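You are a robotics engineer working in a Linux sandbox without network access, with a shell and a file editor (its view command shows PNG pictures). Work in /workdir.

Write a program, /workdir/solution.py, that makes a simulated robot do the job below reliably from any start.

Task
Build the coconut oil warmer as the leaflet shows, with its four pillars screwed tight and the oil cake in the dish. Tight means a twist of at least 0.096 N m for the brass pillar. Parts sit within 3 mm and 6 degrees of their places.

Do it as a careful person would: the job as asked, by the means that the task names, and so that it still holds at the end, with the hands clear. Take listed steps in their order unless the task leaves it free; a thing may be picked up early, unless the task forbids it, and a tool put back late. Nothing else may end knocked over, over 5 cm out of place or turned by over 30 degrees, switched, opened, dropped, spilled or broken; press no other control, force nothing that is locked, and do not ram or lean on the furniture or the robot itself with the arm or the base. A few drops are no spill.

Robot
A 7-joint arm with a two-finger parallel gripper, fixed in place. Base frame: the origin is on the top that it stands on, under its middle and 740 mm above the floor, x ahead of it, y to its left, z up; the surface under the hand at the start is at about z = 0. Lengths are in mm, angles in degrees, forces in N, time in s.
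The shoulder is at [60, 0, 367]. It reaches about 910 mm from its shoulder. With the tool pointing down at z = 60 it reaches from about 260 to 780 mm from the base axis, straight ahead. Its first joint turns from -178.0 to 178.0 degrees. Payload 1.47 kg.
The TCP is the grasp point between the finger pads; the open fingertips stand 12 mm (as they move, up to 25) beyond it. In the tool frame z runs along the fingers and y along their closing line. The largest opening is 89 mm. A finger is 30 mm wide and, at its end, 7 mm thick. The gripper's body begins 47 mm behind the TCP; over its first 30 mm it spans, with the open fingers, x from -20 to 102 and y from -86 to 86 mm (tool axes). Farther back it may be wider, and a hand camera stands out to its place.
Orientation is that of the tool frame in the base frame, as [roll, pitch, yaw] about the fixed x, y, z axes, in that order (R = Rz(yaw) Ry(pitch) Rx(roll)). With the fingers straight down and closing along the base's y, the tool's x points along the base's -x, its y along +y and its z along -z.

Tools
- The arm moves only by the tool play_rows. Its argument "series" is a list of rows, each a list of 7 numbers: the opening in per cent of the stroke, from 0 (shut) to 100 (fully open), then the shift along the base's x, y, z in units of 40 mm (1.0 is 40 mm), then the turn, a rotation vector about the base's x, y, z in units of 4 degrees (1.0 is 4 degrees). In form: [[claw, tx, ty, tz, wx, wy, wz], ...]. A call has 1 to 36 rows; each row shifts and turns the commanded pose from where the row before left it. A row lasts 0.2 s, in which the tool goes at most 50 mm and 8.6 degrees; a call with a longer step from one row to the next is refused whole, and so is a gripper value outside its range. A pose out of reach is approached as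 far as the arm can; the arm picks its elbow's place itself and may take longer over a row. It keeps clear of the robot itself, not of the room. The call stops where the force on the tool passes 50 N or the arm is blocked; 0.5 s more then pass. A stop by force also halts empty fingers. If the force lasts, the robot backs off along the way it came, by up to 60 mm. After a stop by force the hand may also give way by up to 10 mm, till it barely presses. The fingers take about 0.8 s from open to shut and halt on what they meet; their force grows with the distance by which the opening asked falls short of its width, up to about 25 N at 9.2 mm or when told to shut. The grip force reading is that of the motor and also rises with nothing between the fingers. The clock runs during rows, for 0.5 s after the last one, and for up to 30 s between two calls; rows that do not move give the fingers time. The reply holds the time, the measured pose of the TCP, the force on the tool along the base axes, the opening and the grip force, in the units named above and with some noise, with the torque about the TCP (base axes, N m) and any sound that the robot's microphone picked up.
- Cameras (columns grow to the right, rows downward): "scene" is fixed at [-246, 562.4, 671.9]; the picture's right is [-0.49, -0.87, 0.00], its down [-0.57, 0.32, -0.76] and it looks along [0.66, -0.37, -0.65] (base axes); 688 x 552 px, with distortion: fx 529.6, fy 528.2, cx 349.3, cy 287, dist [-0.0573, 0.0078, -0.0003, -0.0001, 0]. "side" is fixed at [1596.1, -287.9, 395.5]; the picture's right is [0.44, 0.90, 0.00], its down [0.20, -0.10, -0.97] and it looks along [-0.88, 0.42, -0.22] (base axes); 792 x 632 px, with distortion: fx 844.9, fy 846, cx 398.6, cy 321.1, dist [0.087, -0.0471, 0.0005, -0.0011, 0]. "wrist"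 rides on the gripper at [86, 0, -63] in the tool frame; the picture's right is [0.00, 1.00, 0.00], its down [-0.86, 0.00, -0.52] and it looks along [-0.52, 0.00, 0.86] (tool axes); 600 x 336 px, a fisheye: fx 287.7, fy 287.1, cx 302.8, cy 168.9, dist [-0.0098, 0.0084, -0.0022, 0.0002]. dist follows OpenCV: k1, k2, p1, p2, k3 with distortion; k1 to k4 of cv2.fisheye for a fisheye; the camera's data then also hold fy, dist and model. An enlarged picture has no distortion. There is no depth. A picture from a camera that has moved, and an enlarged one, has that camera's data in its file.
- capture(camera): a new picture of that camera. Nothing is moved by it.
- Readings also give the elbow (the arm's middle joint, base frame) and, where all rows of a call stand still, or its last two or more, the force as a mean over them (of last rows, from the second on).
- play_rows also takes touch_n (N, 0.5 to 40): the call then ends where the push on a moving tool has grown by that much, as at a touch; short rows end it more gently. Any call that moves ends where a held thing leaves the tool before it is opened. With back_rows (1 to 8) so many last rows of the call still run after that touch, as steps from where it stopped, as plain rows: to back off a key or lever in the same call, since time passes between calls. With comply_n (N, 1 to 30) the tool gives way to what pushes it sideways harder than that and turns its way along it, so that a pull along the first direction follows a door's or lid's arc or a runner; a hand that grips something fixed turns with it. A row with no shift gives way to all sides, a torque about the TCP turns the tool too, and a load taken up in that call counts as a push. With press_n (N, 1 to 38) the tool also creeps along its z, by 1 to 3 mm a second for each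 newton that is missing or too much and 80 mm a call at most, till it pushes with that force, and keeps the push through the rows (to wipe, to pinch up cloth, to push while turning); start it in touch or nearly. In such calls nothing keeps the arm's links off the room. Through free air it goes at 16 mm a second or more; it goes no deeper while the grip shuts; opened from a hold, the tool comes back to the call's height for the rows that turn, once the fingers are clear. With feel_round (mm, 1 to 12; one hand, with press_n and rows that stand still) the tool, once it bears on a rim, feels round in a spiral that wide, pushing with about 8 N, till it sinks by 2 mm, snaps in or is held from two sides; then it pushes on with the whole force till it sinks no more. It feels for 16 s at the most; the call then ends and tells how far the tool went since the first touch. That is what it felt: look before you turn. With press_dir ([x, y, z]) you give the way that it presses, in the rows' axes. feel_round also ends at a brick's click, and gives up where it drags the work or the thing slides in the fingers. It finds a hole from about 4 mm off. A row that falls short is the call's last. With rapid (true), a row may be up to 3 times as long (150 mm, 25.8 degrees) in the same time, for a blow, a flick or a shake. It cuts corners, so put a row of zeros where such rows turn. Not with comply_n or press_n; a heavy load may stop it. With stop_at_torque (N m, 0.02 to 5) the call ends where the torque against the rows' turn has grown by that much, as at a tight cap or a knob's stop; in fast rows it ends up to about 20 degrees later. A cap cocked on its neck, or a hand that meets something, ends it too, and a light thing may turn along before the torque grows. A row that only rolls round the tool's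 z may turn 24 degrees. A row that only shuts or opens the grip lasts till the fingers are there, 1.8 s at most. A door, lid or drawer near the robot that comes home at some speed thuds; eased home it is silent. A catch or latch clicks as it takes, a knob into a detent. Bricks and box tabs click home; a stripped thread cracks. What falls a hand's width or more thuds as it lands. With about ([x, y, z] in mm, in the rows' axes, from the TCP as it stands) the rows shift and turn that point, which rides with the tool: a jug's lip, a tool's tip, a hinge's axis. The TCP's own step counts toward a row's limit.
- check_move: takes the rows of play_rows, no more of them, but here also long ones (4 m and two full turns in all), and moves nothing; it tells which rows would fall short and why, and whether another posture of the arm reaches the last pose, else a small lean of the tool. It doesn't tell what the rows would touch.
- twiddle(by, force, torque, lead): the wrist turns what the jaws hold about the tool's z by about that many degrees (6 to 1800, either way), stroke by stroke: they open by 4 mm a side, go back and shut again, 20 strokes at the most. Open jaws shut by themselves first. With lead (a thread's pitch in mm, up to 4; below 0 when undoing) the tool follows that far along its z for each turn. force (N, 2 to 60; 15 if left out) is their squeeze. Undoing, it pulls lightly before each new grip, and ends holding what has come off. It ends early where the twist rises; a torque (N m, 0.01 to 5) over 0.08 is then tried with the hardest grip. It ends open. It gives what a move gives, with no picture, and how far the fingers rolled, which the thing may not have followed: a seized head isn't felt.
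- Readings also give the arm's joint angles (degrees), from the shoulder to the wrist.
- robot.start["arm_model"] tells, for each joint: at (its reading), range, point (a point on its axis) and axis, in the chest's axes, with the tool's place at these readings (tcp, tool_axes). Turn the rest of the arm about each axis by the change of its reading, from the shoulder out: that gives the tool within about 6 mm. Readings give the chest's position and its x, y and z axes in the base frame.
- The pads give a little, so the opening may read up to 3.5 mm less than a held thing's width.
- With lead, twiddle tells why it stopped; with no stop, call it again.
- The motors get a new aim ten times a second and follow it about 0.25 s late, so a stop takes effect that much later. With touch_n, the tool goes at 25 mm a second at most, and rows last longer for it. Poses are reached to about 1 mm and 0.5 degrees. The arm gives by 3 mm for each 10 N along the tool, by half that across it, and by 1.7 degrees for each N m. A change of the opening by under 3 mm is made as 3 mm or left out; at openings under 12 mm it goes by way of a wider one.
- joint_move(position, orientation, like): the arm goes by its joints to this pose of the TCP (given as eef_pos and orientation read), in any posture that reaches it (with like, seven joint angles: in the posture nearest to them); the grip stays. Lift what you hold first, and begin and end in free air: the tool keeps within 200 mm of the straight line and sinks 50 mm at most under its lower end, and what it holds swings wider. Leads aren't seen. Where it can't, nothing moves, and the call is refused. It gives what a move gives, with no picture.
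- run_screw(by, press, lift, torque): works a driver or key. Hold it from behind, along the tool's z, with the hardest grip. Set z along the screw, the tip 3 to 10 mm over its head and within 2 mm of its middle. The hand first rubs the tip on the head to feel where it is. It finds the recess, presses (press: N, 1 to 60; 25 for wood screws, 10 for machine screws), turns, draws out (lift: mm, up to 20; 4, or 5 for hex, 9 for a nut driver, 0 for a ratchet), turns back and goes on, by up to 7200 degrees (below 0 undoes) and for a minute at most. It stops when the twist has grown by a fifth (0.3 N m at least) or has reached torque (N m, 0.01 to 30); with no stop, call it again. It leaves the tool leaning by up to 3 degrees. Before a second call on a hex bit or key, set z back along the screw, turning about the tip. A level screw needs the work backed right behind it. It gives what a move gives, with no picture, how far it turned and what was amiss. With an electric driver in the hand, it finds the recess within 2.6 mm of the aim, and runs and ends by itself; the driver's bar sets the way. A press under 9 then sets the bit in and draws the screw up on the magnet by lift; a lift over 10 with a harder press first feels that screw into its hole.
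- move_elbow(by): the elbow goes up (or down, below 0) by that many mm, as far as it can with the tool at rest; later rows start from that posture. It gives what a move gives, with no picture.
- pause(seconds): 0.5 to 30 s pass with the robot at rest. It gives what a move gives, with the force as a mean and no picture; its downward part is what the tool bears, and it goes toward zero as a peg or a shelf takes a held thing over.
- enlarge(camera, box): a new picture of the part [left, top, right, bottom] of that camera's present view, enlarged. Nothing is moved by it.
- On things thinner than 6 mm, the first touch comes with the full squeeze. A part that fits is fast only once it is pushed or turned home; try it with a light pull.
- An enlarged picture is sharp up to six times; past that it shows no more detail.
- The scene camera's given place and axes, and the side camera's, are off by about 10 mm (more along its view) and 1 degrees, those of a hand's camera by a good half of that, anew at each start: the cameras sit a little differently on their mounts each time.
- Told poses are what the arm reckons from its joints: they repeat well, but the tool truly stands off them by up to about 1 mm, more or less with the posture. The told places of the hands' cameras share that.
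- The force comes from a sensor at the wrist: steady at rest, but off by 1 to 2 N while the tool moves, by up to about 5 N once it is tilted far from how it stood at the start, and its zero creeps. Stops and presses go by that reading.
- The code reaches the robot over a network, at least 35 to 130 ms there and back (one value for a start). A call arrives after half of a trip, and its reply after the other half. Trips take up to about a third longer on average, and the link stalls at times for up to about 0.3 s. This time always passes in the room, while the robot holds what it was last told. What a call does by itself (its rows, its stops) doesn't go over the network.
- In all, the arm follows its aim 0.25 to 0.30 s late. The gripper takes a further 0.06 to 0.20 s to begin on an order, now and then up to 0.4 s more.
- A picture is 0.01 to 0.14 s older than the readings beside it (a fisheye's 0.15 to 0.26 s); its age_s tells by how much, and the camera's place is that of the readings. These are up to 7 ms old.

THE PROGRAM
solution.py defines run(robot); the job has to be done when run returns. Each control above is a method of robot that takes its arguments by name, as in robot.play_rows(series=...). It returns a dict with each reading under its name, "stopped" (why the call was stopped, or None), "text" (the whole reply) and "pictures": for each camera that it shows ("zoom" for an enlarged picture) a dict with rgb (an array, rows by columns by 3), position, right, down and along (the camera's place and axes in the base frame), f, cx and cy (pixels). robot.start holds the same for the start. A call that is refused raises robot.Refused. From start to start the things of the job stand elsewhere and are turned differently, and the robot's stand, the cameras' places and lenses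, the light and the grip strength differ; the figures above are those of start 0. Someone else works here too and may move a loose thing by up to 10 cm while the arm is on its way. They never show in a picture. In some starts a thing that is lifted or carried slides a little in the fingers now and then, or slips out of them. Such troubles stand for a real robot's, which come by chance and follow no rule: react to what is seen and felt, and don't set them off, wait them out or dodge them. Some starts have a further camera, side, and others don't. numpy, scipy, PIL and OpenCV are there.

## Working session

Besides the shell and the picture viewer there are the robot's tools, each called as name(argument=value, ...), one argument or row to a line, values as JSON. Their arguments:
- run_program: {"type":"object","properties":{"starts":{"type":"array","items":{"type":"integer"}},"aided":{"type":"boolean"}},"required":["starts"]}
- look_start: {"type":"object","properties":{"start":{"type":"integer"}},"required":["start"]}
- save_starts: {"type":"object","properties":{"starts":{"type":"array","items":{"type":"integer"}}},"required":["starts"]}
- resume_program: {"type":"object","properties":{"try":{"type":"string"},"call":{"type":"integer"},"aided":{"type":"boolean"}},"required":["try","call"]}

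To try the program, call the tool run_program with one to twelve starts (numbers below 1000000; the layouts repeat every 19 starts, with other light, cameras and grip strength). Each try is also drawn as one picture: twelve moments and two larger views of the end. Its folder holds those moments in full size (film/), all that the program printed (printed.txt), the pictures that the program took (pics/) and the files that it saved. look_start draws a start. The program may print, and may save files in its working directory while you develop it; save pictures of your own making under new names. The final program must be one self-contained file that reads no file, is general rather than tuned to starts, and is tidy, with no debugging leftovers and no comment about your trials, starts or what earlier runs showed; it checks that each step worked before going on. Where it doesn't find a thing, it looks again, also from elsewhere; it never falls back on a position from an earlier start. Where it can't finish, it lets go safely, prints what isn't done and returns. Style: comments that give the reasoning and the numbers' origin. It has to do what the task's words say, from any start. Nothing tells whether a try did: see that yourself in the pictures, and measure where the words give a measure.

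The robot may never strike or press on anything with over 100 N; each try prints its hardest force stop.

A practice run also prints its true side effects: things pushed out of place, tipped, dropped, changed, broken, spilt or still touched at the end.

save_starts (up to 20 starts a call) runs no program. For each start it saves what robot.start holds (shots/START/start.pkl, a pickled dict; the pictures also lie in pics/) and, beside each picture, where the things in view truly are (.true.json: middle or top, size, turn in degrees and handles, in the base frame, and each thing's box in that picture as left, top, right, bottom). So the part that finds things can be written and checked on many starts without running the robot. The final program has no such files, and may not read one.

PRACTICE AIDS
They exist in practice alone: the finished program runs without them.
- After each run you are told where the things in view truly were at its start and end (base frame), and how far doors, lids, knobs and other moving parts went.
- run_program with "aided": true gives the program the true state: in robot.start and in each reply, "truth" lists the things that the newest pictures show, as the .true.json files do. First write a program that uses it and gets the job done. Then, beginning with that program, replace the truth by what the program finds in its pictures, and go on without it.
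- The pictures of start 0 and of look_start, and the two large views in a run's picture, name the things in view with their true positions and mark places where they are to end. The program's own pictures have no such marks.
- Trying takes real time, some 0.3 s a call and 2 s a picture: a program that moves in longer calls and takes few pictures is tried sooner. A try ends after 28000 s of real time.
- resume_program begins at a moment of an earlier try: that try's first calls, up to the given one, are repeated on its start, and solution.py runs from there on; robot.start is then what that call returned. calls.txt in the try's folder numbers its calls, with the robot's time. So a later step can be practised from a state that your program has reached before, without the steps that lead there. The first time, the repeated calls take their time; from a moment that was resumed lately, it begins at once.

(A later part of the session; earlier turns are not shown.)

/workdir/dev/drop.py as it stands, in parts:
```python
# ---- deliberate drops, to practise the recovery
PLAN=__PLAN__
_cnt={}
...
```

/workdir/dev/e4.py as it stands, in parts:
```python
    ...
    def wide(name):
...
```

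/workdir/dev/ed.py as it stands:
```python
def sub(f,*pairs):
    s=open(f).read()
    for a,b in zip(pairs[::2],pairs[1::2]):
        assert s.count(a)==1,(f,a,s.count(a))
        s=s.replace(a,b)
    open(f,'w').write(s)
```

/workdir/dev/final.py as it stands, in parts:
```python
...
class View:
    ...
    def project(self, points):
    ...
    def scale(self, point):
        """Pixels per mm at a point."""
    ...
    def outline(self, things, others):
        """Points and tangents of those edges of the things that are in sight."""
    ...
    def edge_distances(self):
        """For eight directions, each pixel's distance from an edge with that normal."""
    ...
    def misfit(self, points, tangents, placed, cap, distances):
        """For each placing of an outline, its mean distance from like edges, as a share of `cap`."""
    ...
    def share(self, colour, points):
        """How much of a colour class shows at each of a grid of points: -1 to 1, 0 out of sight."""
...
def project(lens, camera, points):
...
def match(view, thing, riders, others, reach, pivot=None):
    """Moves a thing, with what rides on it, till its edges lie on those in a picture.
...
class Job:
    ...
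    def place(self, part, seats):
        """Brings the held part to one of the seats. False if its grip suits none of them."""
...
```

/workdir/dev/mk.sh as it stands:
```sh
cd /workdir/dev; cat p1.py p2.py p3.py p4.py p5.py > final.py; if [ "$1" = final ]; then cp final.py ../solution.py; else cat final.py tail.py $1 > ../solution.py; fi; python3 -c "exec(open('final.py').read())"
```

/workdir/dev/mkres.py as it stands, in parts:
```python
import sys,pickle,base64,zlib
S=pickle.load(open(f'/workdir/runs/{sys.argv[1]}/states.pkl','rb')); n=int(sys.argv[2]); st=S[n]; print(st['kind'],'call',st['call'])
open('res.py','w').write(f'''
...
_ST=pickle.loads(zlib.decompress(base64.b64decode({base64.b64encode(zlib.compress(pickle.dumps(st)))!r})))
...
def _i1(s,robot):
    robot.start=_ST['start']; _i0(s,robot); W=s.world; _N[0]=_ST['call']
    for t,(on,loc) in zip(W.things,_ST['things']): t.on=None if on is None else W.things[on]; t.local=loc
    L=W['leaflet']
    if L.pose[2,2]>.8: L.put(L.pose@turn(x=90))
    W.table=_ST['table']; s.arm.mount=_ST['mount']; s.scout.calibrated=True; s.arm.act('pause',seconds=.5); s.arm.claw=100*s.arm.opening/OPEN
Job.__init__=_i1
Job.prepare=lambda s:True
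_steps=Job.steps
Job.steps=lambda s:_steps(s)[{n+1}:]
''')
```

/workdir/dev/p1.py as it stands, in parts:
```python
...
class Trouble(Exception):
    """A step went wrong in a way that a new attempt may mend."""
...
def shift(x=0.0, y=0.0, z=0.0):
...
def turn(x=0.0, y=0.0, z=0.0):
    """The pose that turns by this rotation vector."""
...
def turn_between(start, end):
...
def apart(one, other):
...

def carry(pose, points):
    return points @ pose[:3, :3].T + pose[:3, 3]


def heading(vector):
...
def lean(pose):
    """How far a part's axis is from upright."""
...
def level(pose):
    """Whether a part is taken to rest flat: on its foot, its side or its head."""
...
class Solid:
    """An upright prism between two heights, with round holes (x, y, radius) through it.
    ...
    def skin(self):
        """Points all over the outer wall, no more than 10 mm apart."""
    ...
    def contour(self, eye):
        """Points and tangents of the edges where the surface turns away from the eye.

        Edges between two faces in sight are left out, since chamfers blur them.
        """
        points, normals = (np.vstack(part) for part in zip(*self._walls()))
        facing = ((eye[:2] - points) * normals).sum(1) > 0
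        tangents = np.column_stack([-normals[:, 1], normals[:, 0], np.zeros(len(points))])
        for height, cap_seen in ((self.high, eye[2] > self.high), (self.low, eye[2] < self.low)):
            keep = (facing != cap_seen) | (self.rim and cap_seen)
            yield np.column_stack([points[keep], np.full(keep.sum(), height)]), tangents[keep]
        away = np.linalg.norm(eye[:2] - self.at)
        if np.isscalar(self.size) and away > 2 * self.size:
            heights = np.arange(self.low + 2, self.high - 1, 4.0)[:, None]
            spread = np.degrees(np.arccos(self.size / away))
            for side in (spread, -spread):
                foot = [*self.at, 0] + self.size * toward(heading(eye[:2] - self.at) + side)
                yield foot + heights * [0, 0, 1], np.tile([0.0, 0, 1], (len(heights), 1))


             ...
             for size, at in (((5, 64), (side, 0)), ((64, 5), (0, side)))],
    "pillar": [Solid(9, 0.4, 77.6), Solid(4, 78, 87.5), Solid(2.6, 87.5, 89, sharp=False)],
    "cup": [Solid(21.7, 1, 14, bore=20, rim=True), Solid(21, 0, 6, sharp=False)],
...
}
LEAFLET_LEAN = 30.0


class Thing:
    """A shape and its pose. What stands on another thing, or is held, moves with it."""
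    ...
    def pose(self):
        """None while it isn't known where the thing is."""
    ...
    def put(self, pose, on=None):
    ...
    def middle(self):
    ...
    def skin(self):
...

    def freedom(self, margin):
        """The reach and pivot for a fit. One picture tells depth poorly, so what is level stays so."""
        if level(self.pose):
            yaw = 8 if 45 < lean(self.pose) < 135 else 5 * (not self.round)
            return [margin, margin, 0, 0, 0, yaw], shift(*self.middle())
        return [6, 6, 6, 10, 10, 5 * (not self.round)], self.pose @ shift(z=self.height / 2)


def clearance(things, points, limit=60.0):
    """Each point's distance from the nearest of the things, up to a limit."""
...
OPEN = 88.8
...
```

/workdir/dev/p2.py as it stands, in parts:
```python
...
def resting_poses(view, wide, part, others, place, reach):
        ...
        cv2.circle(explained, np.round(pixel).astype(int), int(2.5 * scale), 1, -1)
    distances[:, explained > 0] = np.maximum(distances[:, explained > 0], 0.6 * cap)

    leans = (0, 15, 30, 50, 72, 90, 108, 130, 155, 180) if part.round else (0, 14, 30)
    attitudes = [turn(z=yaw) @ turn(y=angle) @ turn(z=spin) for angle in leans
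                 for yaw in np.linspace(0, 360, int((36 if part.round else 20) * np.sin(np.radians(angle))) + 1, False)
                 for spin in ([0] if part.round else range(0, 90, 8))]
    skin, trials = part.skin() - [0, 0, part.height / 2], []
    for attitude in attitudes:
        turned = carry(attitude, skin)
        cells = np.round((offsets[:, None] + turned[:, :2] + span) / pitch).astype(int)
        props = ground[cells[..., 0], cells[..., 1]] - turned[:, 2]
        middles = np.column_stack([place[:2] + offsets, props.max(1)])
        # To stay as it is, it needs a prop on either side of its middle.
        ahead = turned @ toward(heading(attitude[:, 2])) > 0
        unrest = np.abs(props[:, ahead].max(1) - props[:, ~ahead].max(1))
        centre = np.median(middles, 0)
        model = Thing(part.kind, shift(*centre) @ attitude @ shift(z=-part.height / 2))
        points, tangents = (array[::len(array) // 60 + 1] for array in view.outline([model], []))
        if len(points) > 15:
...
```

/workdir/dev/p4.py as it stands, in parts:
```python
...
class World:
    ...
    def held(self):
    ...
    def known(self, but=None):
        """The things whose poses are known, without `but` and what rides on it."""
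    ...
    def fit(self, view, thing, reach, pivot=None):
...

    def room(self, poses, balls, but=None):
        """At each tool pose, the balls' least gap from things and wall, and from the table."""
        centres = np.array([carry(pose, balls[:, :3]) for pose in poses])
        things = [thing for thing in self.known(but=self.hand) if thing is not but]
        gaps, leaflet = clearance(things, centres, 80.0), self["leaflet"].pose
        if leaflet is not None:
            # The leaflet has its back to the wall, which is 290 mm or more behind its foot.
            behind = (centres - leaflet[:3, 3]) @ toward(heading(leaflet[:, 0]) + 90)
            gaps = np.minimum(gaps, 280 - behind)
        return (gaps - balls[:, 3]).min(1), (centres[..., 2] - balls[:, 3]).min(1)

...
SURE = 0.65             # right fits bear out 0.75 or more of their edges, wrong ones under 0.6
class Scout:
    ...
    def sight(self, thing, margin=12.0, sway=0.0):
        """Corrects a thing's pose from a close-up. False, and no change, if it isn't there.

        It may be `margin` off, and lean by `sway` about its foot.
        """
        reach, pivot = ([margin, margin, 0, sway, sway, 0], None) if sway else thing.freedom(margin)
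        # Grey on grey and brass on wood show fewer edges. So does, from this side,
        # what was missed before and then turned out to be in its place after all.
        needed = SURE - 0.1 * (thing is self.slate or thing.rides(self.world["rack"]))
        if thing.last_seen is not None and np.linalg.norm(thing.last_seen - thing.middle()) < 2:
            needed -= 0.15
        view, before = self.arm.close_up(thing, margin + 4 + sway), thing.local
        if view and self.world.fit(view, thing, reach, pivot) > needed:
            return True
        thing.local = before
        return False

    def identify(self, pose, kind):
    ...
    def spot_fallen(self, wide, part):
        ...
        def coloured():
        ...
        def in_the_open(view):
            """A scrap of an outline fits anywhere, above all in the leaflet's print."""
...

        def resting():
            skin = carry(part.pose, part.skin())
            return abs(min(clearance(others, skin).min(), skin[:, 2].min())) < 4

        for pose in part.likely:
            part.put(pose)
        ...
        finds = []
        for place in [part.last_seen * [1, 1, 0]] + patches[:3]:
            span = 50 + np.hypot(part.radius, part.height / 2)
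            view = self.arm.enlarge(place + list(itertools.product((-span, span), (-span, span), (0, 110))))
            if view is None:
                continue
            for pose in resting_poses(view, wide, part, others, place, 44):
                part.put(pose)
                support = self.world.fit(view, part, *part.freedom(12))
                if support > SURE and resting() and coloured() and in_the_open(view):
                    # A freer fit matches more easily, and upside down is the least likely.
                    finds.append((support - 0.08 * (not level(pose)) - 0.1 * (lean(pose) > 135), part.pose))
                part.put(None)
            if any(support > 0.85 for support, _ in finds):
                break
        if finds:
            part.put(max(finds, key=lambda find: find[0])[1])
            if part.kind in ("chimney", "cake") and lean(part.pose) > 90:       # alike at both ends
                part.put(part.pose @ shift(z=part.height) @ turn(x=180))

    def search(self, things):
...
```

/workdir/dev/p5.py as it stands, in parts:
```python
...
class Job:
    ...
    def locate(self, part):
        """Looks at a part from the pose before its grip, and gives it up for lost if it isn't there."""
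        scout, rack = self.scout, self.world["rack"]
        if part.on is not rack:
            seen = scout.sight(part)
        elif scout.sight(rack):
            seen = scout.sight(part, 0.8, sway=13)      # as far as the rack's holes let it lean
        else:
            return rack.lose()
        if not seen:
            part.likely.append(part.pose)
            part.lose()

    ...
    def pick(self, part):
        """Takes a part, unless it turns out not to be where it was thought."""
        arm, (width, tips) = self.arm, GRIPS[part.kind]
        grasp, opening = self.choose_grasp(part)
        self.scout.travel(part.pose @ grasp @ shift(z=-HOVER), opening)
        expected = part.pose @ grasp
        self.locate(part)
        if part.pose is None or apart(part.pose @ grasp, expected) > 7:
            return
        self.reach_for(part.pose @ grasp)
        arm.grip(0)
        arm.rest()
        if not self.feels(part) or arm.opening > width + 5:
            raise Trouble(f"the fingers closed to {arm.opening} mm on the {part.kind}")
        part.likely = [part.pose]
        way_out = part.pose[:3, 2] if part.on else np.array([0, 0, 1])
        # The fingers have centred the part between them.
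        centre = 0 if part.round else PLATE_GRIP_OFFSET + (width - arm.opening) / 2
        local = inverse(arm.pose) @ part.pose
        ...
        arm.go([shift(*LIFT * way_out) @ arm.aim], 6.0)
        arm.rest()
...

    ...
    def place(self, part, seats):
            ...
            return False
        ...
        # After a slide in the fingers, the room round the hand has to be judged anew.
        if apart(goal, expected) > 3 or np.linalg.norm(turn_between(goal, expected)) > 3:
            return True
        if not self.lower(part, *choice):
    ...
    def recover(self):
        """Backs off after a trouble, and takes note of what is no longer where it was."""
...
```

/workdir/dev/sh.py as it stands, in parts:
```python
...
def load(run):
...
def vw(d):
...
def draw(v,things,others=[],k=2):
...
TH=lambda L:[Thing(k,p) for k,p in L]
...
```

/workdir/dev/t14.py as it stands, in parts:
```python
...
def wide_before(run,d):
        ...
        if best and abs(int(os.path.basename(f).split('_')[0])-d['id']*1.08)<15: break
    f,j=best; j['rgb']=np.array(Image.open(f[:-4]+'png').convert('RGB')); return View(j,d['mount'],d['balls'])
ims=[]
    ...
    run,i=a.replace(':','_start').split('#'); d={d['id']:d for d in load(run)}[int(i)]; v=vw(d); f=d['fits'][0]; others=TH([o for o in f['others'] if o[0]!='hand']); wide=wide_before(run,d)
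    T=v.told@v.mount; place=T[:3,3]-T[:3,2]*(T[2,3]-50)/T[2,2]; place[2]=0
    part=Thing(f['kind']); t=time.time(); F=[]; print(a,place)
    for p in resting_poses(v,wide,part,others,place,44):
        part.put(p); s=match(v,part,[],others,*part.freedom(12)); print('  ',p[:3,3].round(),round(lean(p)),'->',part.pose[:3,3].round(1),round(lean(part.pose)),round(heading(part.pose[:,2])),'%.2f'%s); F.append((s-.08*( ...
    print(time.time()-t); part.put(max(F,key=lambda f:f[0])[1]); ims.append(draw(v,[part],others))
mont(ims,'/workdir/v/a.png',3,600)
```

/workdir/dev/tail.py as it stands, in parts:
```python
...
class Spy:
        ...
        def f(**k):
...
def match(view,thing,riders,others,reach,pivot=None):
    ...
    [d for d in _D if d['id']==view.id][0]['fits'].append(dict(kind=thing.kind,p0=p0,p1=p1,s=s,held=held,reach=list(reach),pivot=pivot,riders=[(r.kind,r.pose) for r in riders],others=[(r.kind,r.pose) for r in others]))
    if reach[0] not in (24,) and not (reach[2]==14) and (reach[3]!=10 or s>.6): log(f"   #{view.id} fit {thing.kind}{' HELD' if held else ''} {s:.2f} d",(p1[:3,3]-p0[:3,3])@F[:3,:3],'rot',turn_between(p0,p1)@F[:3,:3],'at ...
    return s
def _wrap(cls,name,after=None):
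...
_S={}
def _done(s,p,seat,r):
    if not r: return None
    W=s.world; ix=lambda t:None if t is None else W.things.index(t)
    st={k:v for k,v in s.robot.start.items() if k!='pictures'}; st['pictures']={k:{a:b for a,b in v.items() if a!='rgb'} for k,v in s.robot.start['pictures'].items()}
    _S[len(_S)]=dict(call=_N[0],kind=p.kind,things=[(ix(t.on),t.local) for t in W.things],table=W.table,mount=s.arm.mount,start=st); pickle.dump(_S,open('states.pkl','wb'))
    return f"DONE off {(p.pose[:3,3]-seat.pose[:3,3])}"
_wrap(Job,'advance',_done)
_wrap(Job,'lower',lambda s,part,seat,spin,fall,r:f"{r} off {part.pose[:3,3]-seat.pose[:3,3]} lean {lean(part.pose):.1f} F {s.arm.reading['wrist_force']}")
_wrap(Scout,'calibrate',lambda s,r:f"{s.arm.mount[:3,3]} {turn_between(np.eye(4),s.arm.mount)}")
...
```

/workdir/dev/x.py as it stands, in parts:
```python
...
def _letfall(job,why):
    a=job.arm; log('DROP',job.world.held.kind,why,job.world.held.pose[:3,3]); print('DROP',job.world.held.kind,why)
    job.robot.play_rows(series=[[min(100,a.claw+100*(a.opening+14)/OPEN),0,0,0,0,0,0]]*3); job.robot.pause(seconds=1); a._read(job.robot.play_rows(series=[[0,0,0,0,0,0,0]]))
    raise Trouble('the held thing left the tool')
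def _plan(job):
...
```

View /workdir/v/a.png

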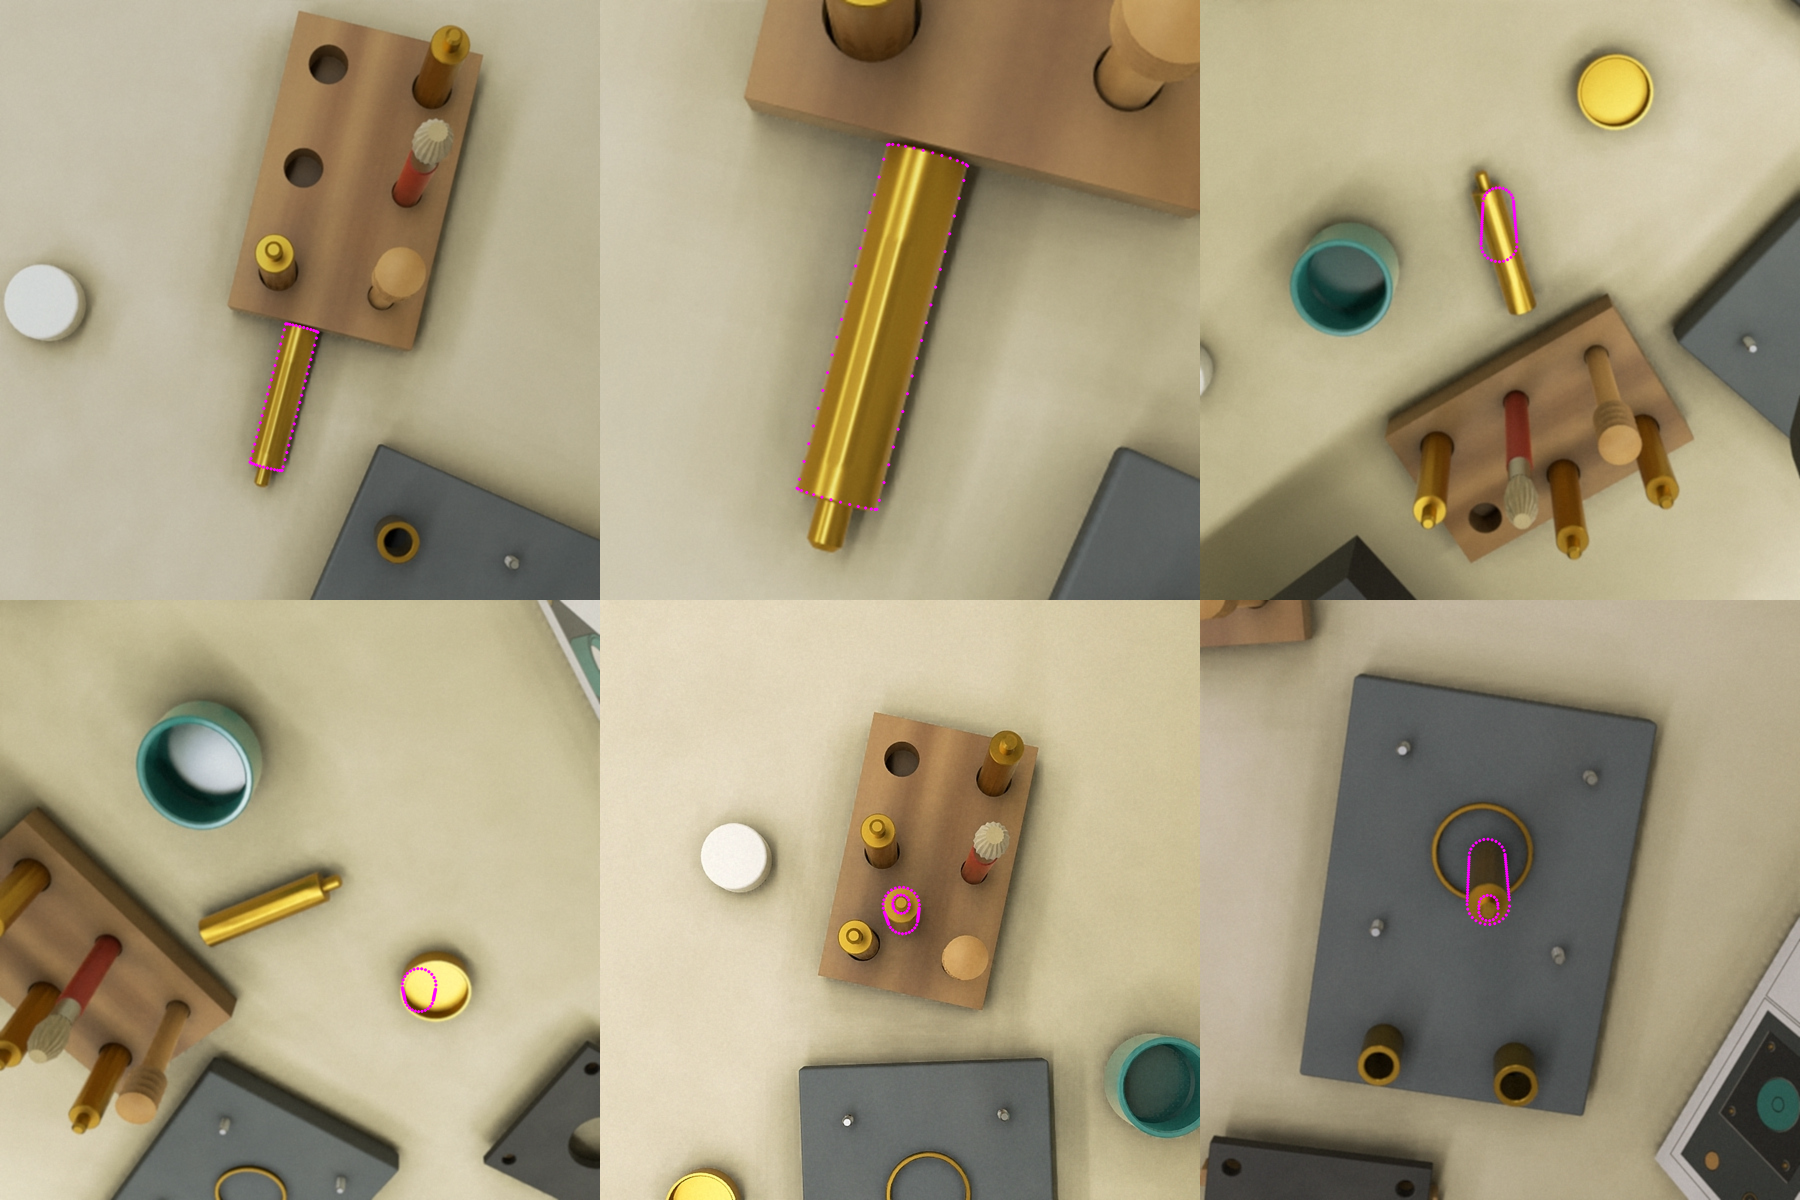

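```bash
cd /workdir/dev; python3 - <<'E'
from ed import sub
sub('t14.py','''T=v.told@v.mount; place=T[:3,3]-T[:3,2]*(T[2,3]-50)/T[2,2]; place[2]=0''','''T=v.told@v.mount; h,w=v.rgb.shape[:2]; r=T[:3,:3]@[(w/2-v.picture['cx'])/v.picture['f'],(h/2-v.picture['cy'])/v.picture['f'],1]; place=T[:3,3]-r*(T[2,3]-50)/r[2]; place[2]=0''',
'''F.append((s-.08*(not level(p)),part.pose))''','''sk=carry(part.pose,part.skin()); F.append((s-.08*(not level(p))-(abs(min(clearance(others,sk).min(),sk[:,2].min()))>4),part.pose))''',
'''ims.append(draw(v,[part],others))''','''im=draw(v,[part],others,3); u=(v.project(part.middle())*3).astype(int); k=int(v.scale(part.middle())*3*65); ims.append(cv2.getRectSubPix(im,(2*k,2*k),(float(u[0]),float(u[1]))))''')
E
python3 t14.py 020:12#130 020:12#143 020:23#134 020:23#144 020:27#76 020:3#81 | grep -v " 0.[0-4].$"
```

```text
020:12#130 [677.45 229.9    0.  ]
   [592. 214.   8.] 72 -> [591.8 217.4  14.4] 84 6 0.61
   [676. 226.  34.] 108 -> [669.1 225.9  21. ] 92 -174 0.65
   [596. 229.   8.] 72 -> [592.3 218.   10.8] 75 4 0.64
2.1430160999298096
020:12#143 [634.92 219.53   0.  ]
   [665. 223.  33.] 108 -> [668.  225.9   7.7] 89 -174 0.78
   [667. 223.  13.] 90 -> [667.7 225.9  13.1] 90 -174 0.56
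   [593. 216.   8.] 72 -> [591.2 217.7   4. ] 83 6 0.89
   [578. 220.   9.] 90 -> [590.5 217.5   9. ] 90 6 0.89
2.111727237701416
020:23#134 [282.04 267.99   0.  ]
   [311. 315.  33.] 108 -> [307.4 309.8  12.2] 101 -113 0.51
2.0690104961395264
020:23#144 [274.11 275.68   0.  ]
   [278. 242.   9.] 90 -> [279.9 241.9   9. ] 90 69 0.78
   [303. 314.   9.] 90 -> [308.3 314.5   9. ] 90 -111 0.75
   [300. 317.  33.] 108 -> [308.3 311.9   6.6] 93 -110 0.69
   [274. 250.  33.] 108 -> [280.5 240.5   5.9] 88 69 0.79
2.1369245052337646
020:27#76 [ 529.49 -469.72    0.  ]
   [ 521. -466.   22.] 0 -> [ 523.4 -464.9   21.6] 0 0 0.76
   [ 525. -466.  111.] 180 -> [ 522.9 -464.   111. ] 180 0 0.51
   [ 555. -481.  107.] 155 -> [ 556.2 -481.1  111.7] 155 156 0.55
2.1192626953125
020:3#81 [435.56  95.01   0.  ]
   [444. 103.  20.] 0 -> [446.6 104.5  19.6] 0 0 0.74
   [428. 103.  23.] 15 -> [423.1  96.   12.6] 16 20 0.64
2.1290225982666016
```

View /workdir/v/a.png

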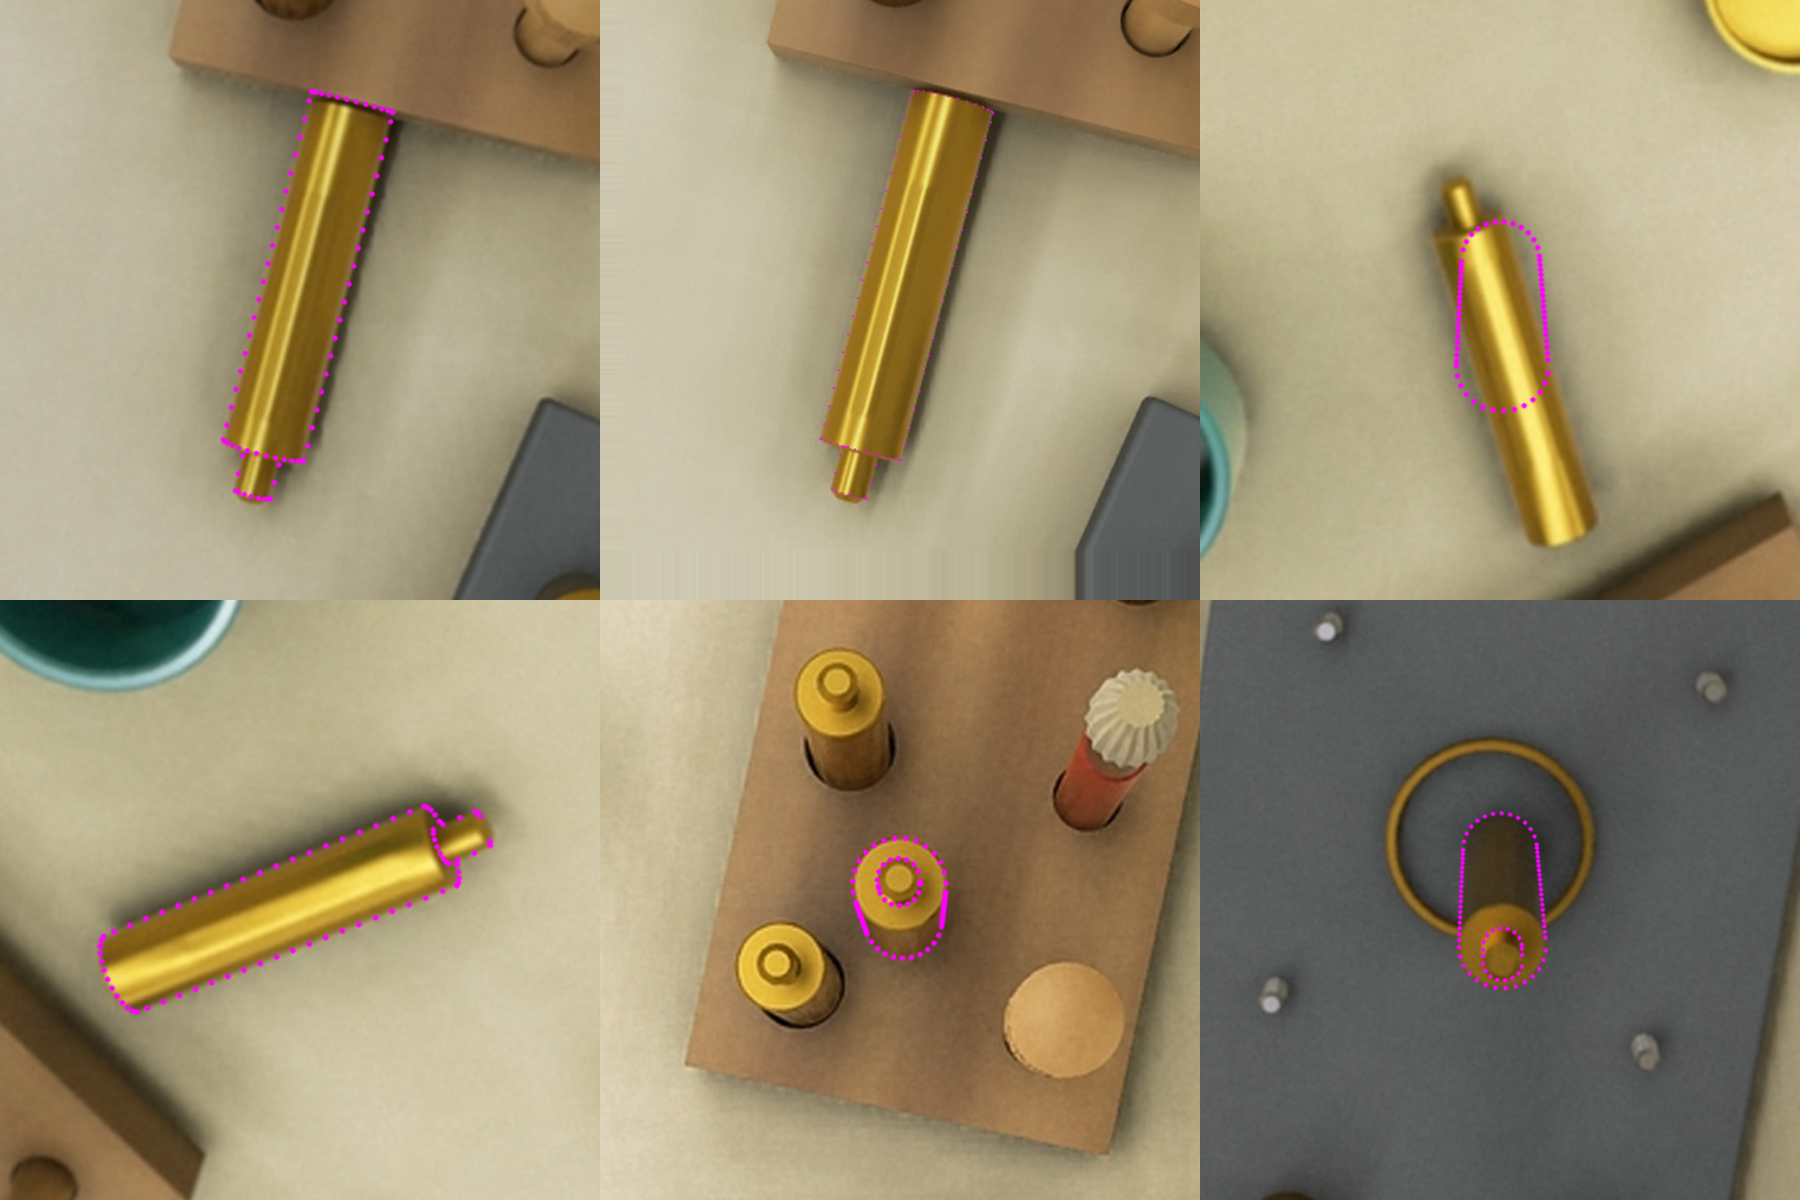

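```bash
cd /workdir/dev; cat > e.py <<'E'
from ed import sub
sub('p1.py','''        if np.isscalar(self.size) and away > 2 * self.size:
            heights = np.arange(self.low + 2, self.high - 1, 4.0)[:, None]
''','''        if np.isscalar(self.size) and away > 2 * self.size and self.high - self.low > 5:
            heights = np.linspace(self.low + 1.5, self.high - 1, max(6, int(self.high - self.low) // 4))[:, None]
''','''Solid(4, 78, 87.5), Solid(2.6, 87.5, 89, sharp=False)]''','''Solid(4, 78, 87.5), Solid(2.6, 87.5, 89, sharp=False)]''')
sub('p2.py','''    for attitude in attitudes:
        turned = carry(attitude, skin)
        cells = np.round((offsets[:, None] + turned[:, :2] + span) / pitch).astype(int)
''','''    # The spots are 4 mm apart, so a part may overlap a wall a little without lying on top of it.
    inset = skin - 3 * np.column_stack([skin[:, :2] / np.linalg.norm(skin[:, :2], axis=1, keepdims=True),
                                        2 * skin[:, 2] / part.height])
    for attitude in attitudes:
        turned = carry(attitude, skin)
        cells = np.round((offsets[:, None] + carry(attitude, inset)[:, :2] + span) / pitch).astype(int)
''')
E
python3 e.py; sh mk.sh; sed -i 's/    f,j=best;/    f,j=best; print(f);/' t14.py; python3 t14.py 020:12#130 020:12#143 020:23#134 020:23#144 020:27#76 020:3#81 | grep -v " 0.[0-4].$"; ls ../runs/020_start23/pics | grep wrist.png | tr '\n' ' '
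```

```text
/workdir/runs/020_start12/pics/148_wrist.json
020:12#130 [677.45 229.9    0.  ]
   [676. 226.  33.] 108 -> [669.1 225.9  21.2] 92 -174 0.64
   [596. 214.   8.] 72 -> [591.7 217.2  15.2] 85 6 0.59
   [677. 238. 111.] 180 -> [685.7 245.3 111. ] 180 0 0.57
2.251436471939087
/workdir/runs/020_start12/pics/162_wrist.json
020:12#143 [634.92 219.53   0.  ]
   [667. 223.   9.] 90 -> [668.  225.9   9. ] 90 -174 0.77
   [669. 223.  33.] 108 -> [667.7 225.5  13.5] 101 -174 0.75
   [582. 220.   9.] 90 -> [590.5 217.5   9. ] 90 6 0.86
2.2177584171295166
/workdir/runs/020_start23/pics/155_wrist.json
020:23#134 [282.04 267.99   0.  ]
   [311. 315.  33.] 108 -> [307.4 309.8  12.2] 101 -113 0.51
2.1822049617767334
/workdir/runs/020_start23/pics/166_wrist.json
020:23#144 [274.11 275.68   0.  ]
   [278. 242.   9.] 90 -> [279.8 241.9   9. ] 90 68 0.79
   [303. 314.   9.] 90 -> [308.3 314.5   9. ] 90 -111 0.67
   [300. 317.  33.] 108 -> [305.6 310.2  11.8] 100 -108 0.73
   [274. 250.  33.] 108 -> [280.5 240.4   5.9] 88 69 0.80
   [284. 242.   8.] 72 -> [280.3 241.3   7.2] 87 70 0.83
2.27445912361145
/workdir/runs/020_start27/pics/087_wrist.json
020:27#76 [ 529.49 -469.72    0.  ]
   [ 521. -466.   22.] 0 -> [ 523.3 -464.9   21.6] 0 0 0.75
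   [ 525. -466.  111.] 180 -> [ 522.9 -464.1  111. ] 180 0 0.51
   [ 555. -481.  105.] 155 -> [ 556.9 -481.5  108.3] 155 155 0.56
2.3151819705963135
/workdir/runs/020_start3/pics/093_wrist.json
020:3#81 [435.56  95.01   0.  ]
   [444. 103.  20.] 0 -> [446.6 104.5  19.6] 0 0 0.70
   [428. 103.  23.] 15 -> [436.   96.2   9.8] 8 45 0.55
   [457. 110. 102.] 155 -> [445.5 104.2  92.7] 170 -160 0.55
2.241441249847412
000_wrist.png 008_wrist.png 040_wrist.png 050_wrist.png 057_wrist.png 062_wrist.png 067_wrist.png 104_wrist.png 114_wrist.png 155_wrist.png 166_wrist.png 
```

```bash
cd /workdir/dev; cat > t15.py <<'E'
import sys; sys.argv=sys.argv[:1]
exec(open('t14.py').read().split('ims=[]')[0])
run='020_start23'; d={d['id']:d for d in load(run)}[134]; v=vw(d); f=d['fits'][0]; others=TH([o for o in f['others'] if o[0]!='hand']); wide=wide_before(run,d)
p=shift(279.8,241.9,9)@turn(z=68.5)@turn(y=90); part=Thing('pillar',p); print(v.scale(p[:3,3]),v.least_slope,match(v,part,[],others,*part.freedom(12)),part.pose[:3,3],heading(part.pose[:,2]))
pts,t=v.outline([part],[]); print(v.misfit(pts,t,pts[None],4*v.scale(p[:3,3]),v.edge_distances()), wide.share('warm',(part.middle()+.7*(carry(part.pose,part.skin())-part.middle()))[None]).mean())
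sk=carry(part.pose,part.skin()); print([(o.kind,clearance([o],sk).min().round()) for o in others])
e=(v.edge_distances().min(0)==0); im=v.picture['rgb'][...,::-1].copy(); im[e]=(255,0,0); cv2.imwrite('/workdir/v/a.png',np.hstack([cv2.resize(draw(v,[part],others,2),im.shape[1::-1],interpolation=cv2.INTER_AREA),im]))
E
python3 t15.py
```

```text
/workdir/runs/020_start23/pics/155_wrist.json
1.644245230101414 3.7801079750061035 0.43023255813953487 [280.2  242.29   9.  ] 68.52911309819903
[0.21] 0.99859035
[('slate', np.float64(60.0)), ('plate', np.float64(60.0)), ('rack', np.float64(20.0)), ('cup', np.float64(60.0)), ('chimney', np.float64(60.0)), ('dish', np.float64(54.0)), ('lid', np.float64(60.0)), ('tealight', np.float64(60.0)), ('cake', np.float64(60.0)), ('leaflet', np.float64(60.0)), ('rest', np.float64(60.0)), ('stand', np.float64(60.0)), ('pillar', np.float64(60.0)), ('pillar', np.float64(60.0)), ('pillar', np.float64(60.0)), ('brush', np.float64(45.0)), ('dipper', np.float64(37.0))]
```

View /workdir/v/a.png

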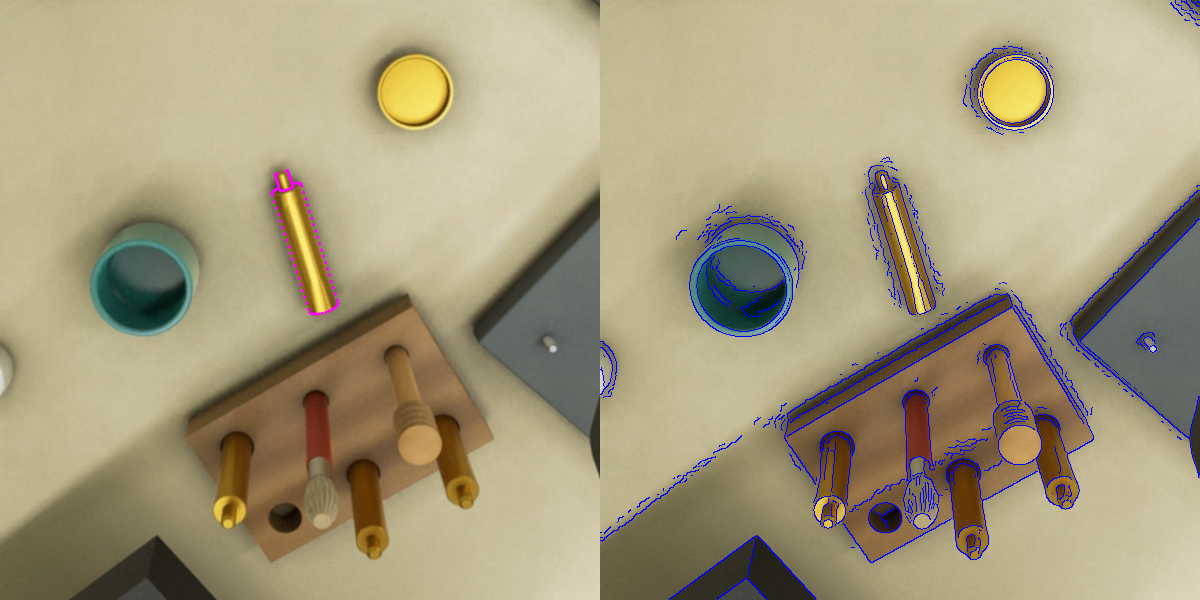

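```bash
cd /workdir/dev; cat > e.py <<'E'
from ed import sub
sub('p4.py','''        """Corrects a thing's pose from a close-up. False, and no change, if it isn't there.

        It may be `margin` off, and lean by `sway` about its foot.
''','''        """Corrects the pose of a thing that may be `margin` off, or lean by `sway` about its foot.

        Returns how well a close-up bears it out; 0, and no change, if it isn't there.
''','''        if view and self.world.fit(view, thing, reach, pivot) > needed:
            return True
        thing.local = before
        return False
''','''        support = self.world.fit(view, thing, reach, pivot) if view else 0
        if support > needed:
            return support
        thing.local = before
        return 0
''',
'''                support = self.world.fit(view, part, *part.freedom(12))
                if support > SURE and resting() and coloured() and in_the_open(view):
''','''                support = coloured() and self.sight(part)
                if support and resting() and coloured() and in_the_open(view):
''',
'''        def resting():
            skin = carry(part.pose, part.skin())
            return abs(min(clearance(others, skin).min(), skin[:, 2].min())) < 4

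''','','and resting() and','and self.world.rests(part) and',
'''            if any(support > 0.85 for support, _ in finds):''','''            if any(support > 0.75 for support, _ in finds):''',
'''    def room(self, poses, balls, but=None):''','''    def rests(self, part):
        """Whether a part's pose neither floats nor cuts into something."""
        skin = carry(part.pose, part.skin())
        return abs(min(clearance(self.known(but=part), skin).min(), skin[:, 2].min())) < 4

    def room(self, poses, balls, but=None):''',
'''                part.put(part.pose @ shift(z=part.height) @ turn(x=180))
''','''                part.put(part.end_for_end())

    def sight_ends(self, part):
        """Like `sight`, for a part on its side, which has much the same outline either way round."""
        trials = [(0, part.pose)]
        for pose in (part.pose, part.end_for_end()):
            part.put(pose)
            trials.append((self.sight(part) * self.world.rests(part), part.pose))
        support, pose = max(trials, key=lambda trial: trial[0])
        part.put(pose)
        return support
''')
sub('p1.py','''    def freedom(self''','''    def end_for_end(self):
        return self.pose @ shift(z=self.height) @ turn(x=180)

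    def freedom(self''')
sub('p5.py','''        if part.on is not rack:
            seen = scout.sight(part)
''','''        if 45 < lean(part.pose) < 135 and part.kind not in REVERSIBLE:
            seen = scout.sight_ends(part)
        elif part.on is not rack:
            seen = scout.sight(part)
''','''        expected = part.pose @ grasp
        self.locate(part)
        if part.pose is None or apart(part.pose @ grasp, expected) > 7:
            return
''','''        expected = part.pose @ grasp
        self.locate(part)
        if part.pose is None or not alike(part.pose @ grasp, expected, 7, 15):
            return
''','''        if apart(goal, expected) > 3 or np.linalg.norm(turn_between(goal, expected)) > 3:
''','''        if not alike(goal, expected, 3, 3):
''')
sub('p4.py','''part.kind in ("chimney", "cake") and lean(part.pose) > 90:       # alike at both ends''','''part.kind in REVERSIBLE and lean(part.pose) > 90:''')
sub('p1.py','''LEAFLET_LEAN = 30.0
''','''LEAFLET_LEAN = 30.0
REVERSIBLE = ("chimney", "cake")        # alike at both ends
''','''def carry(pose''','''def alike(one, other, distance, angle):
    return apart(one, other) < distance and np.linalg.norm(turn_between(one, other)) < angle


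def carry(pose''')
E
python3 e.py; python3 - <<'E'
from ed import sub
sub('/workdir/dev/drop.py','''    raise Trouble('the held''','''    _dump(job,job.world.held.kind)
    raise Trouble('the held''')
sub('/workdir/dev/tail.py','''def _done(s,p,seat,r):
    if not r: return None
    W=s.world; ix=lambda t:None if t is None else W.things.index(t)
''','''def _done(s,p,seat,r):
    if not r: return None
    _K[0]+=1; _dump(s,p.kind)
    return f"DONE off {(p.pose[:3,3]-seat.pose[:3,3])}"
_K=[0]
def _dump(s,kind):
    W=s.world; ix=lambda t:None if t is None else -1 if t is W.hand else W.things.index(t)
''','''kind=p.kind,things=[(ix(t.on),t.local) for t in W.things]''','''kind=kind,done=_K[0],things=[(ix(t.on),t.local,t.likely) for t in W.things]''',
'''    return f"DONE off {(p.pose[:3,3]-seat.pose[:3,3])}"
_wrap(Job,'advance',_done)''','''_wrap(Job,'advance',_done)''',
'''    if reach[0] not in (24,) and not (reach[2]==14) and (reach[3]!=10 or s>.6)''','''    if reach[0] not in (24,) and not (reach[2]==14) and (thing.on or thing.last_seen is None or s>.55)''',
''''at',p1[:3,3].round(1))''',''''at',p1[:3,3].round(1),f'lean {lean(p1):.0f}' if lean(p1)>5 else '')''')
sub('/workdir/dev/mkres.py','''    for t,(on,loc) in zip(W.things,_ST['things']): t.on=None if on is None else W.things[on]; t.local=loc''','''    _K[0]=_ST.get('done',{n+1})
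    for t,(on,loc,*lk) in zip(W.things,_ST['things']): t.on=None if on is None else W.hand if on==-1 else W.things[on]; t.local=loc; t.likely=lk[0] if lk else []''',
'''Job.prepare=lambda s:True''','''def _prep(s):
    if s.world.held: s.arm.claw=0; s.recover()
    return True
Job.prepare=_prep''','''[{n+1}:]''','''[_ST.get('done',{n+1}):]''','''st=S[n]; print(st['kind'],'call',st['call'])''','''print([(k,v['kind'],v['call']) for k,v in S.items()]); st=S[n]; print(st['kind'],'call',st['call'])''')
E
sed 's/__PLAN__/[[["pillar","way",1],["pillar","way",4]],[["pillar","way",2],["pillar","way",5]]]/' drop.py > x.py
cat >> x.py <<'E'
_steps=Job.steps
Job.steps=lambda s:_steps(s)[:3]
E
python3 - <<'E'
# make the test drops topple: let go while moving and tilting
from ed import sub
for f in ('/workdir/dev/drop.py','/workdir/dev/x.py'):
    sub(f,"job.robot.play_rows(series=[[min(100,a.claw+100*(a.opening+14)/OPEN),0,0,0,0,0,0]]*3)","w=np.random.default_rng(_N[0]).normal(size=2); w*=1.0/np.linalg.norm(w); job.robot.play_rows(series=[[0,0,0,.1,w[0],w[1],0]]*4+[[min(100,a.claw+100*(a.opening+14)/OPEN),0,0,0,0,0,0]]*3+[[min(100,a.claw+100*(a.opening+14)/OPEN),0,0,.3,-w[0],-w[1],0]]*4)")
E
sh mk.sh x.py; python3 -c "exec(open('../solution.py').read())"; rm -f log.txt
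```

```text
(no output)
```

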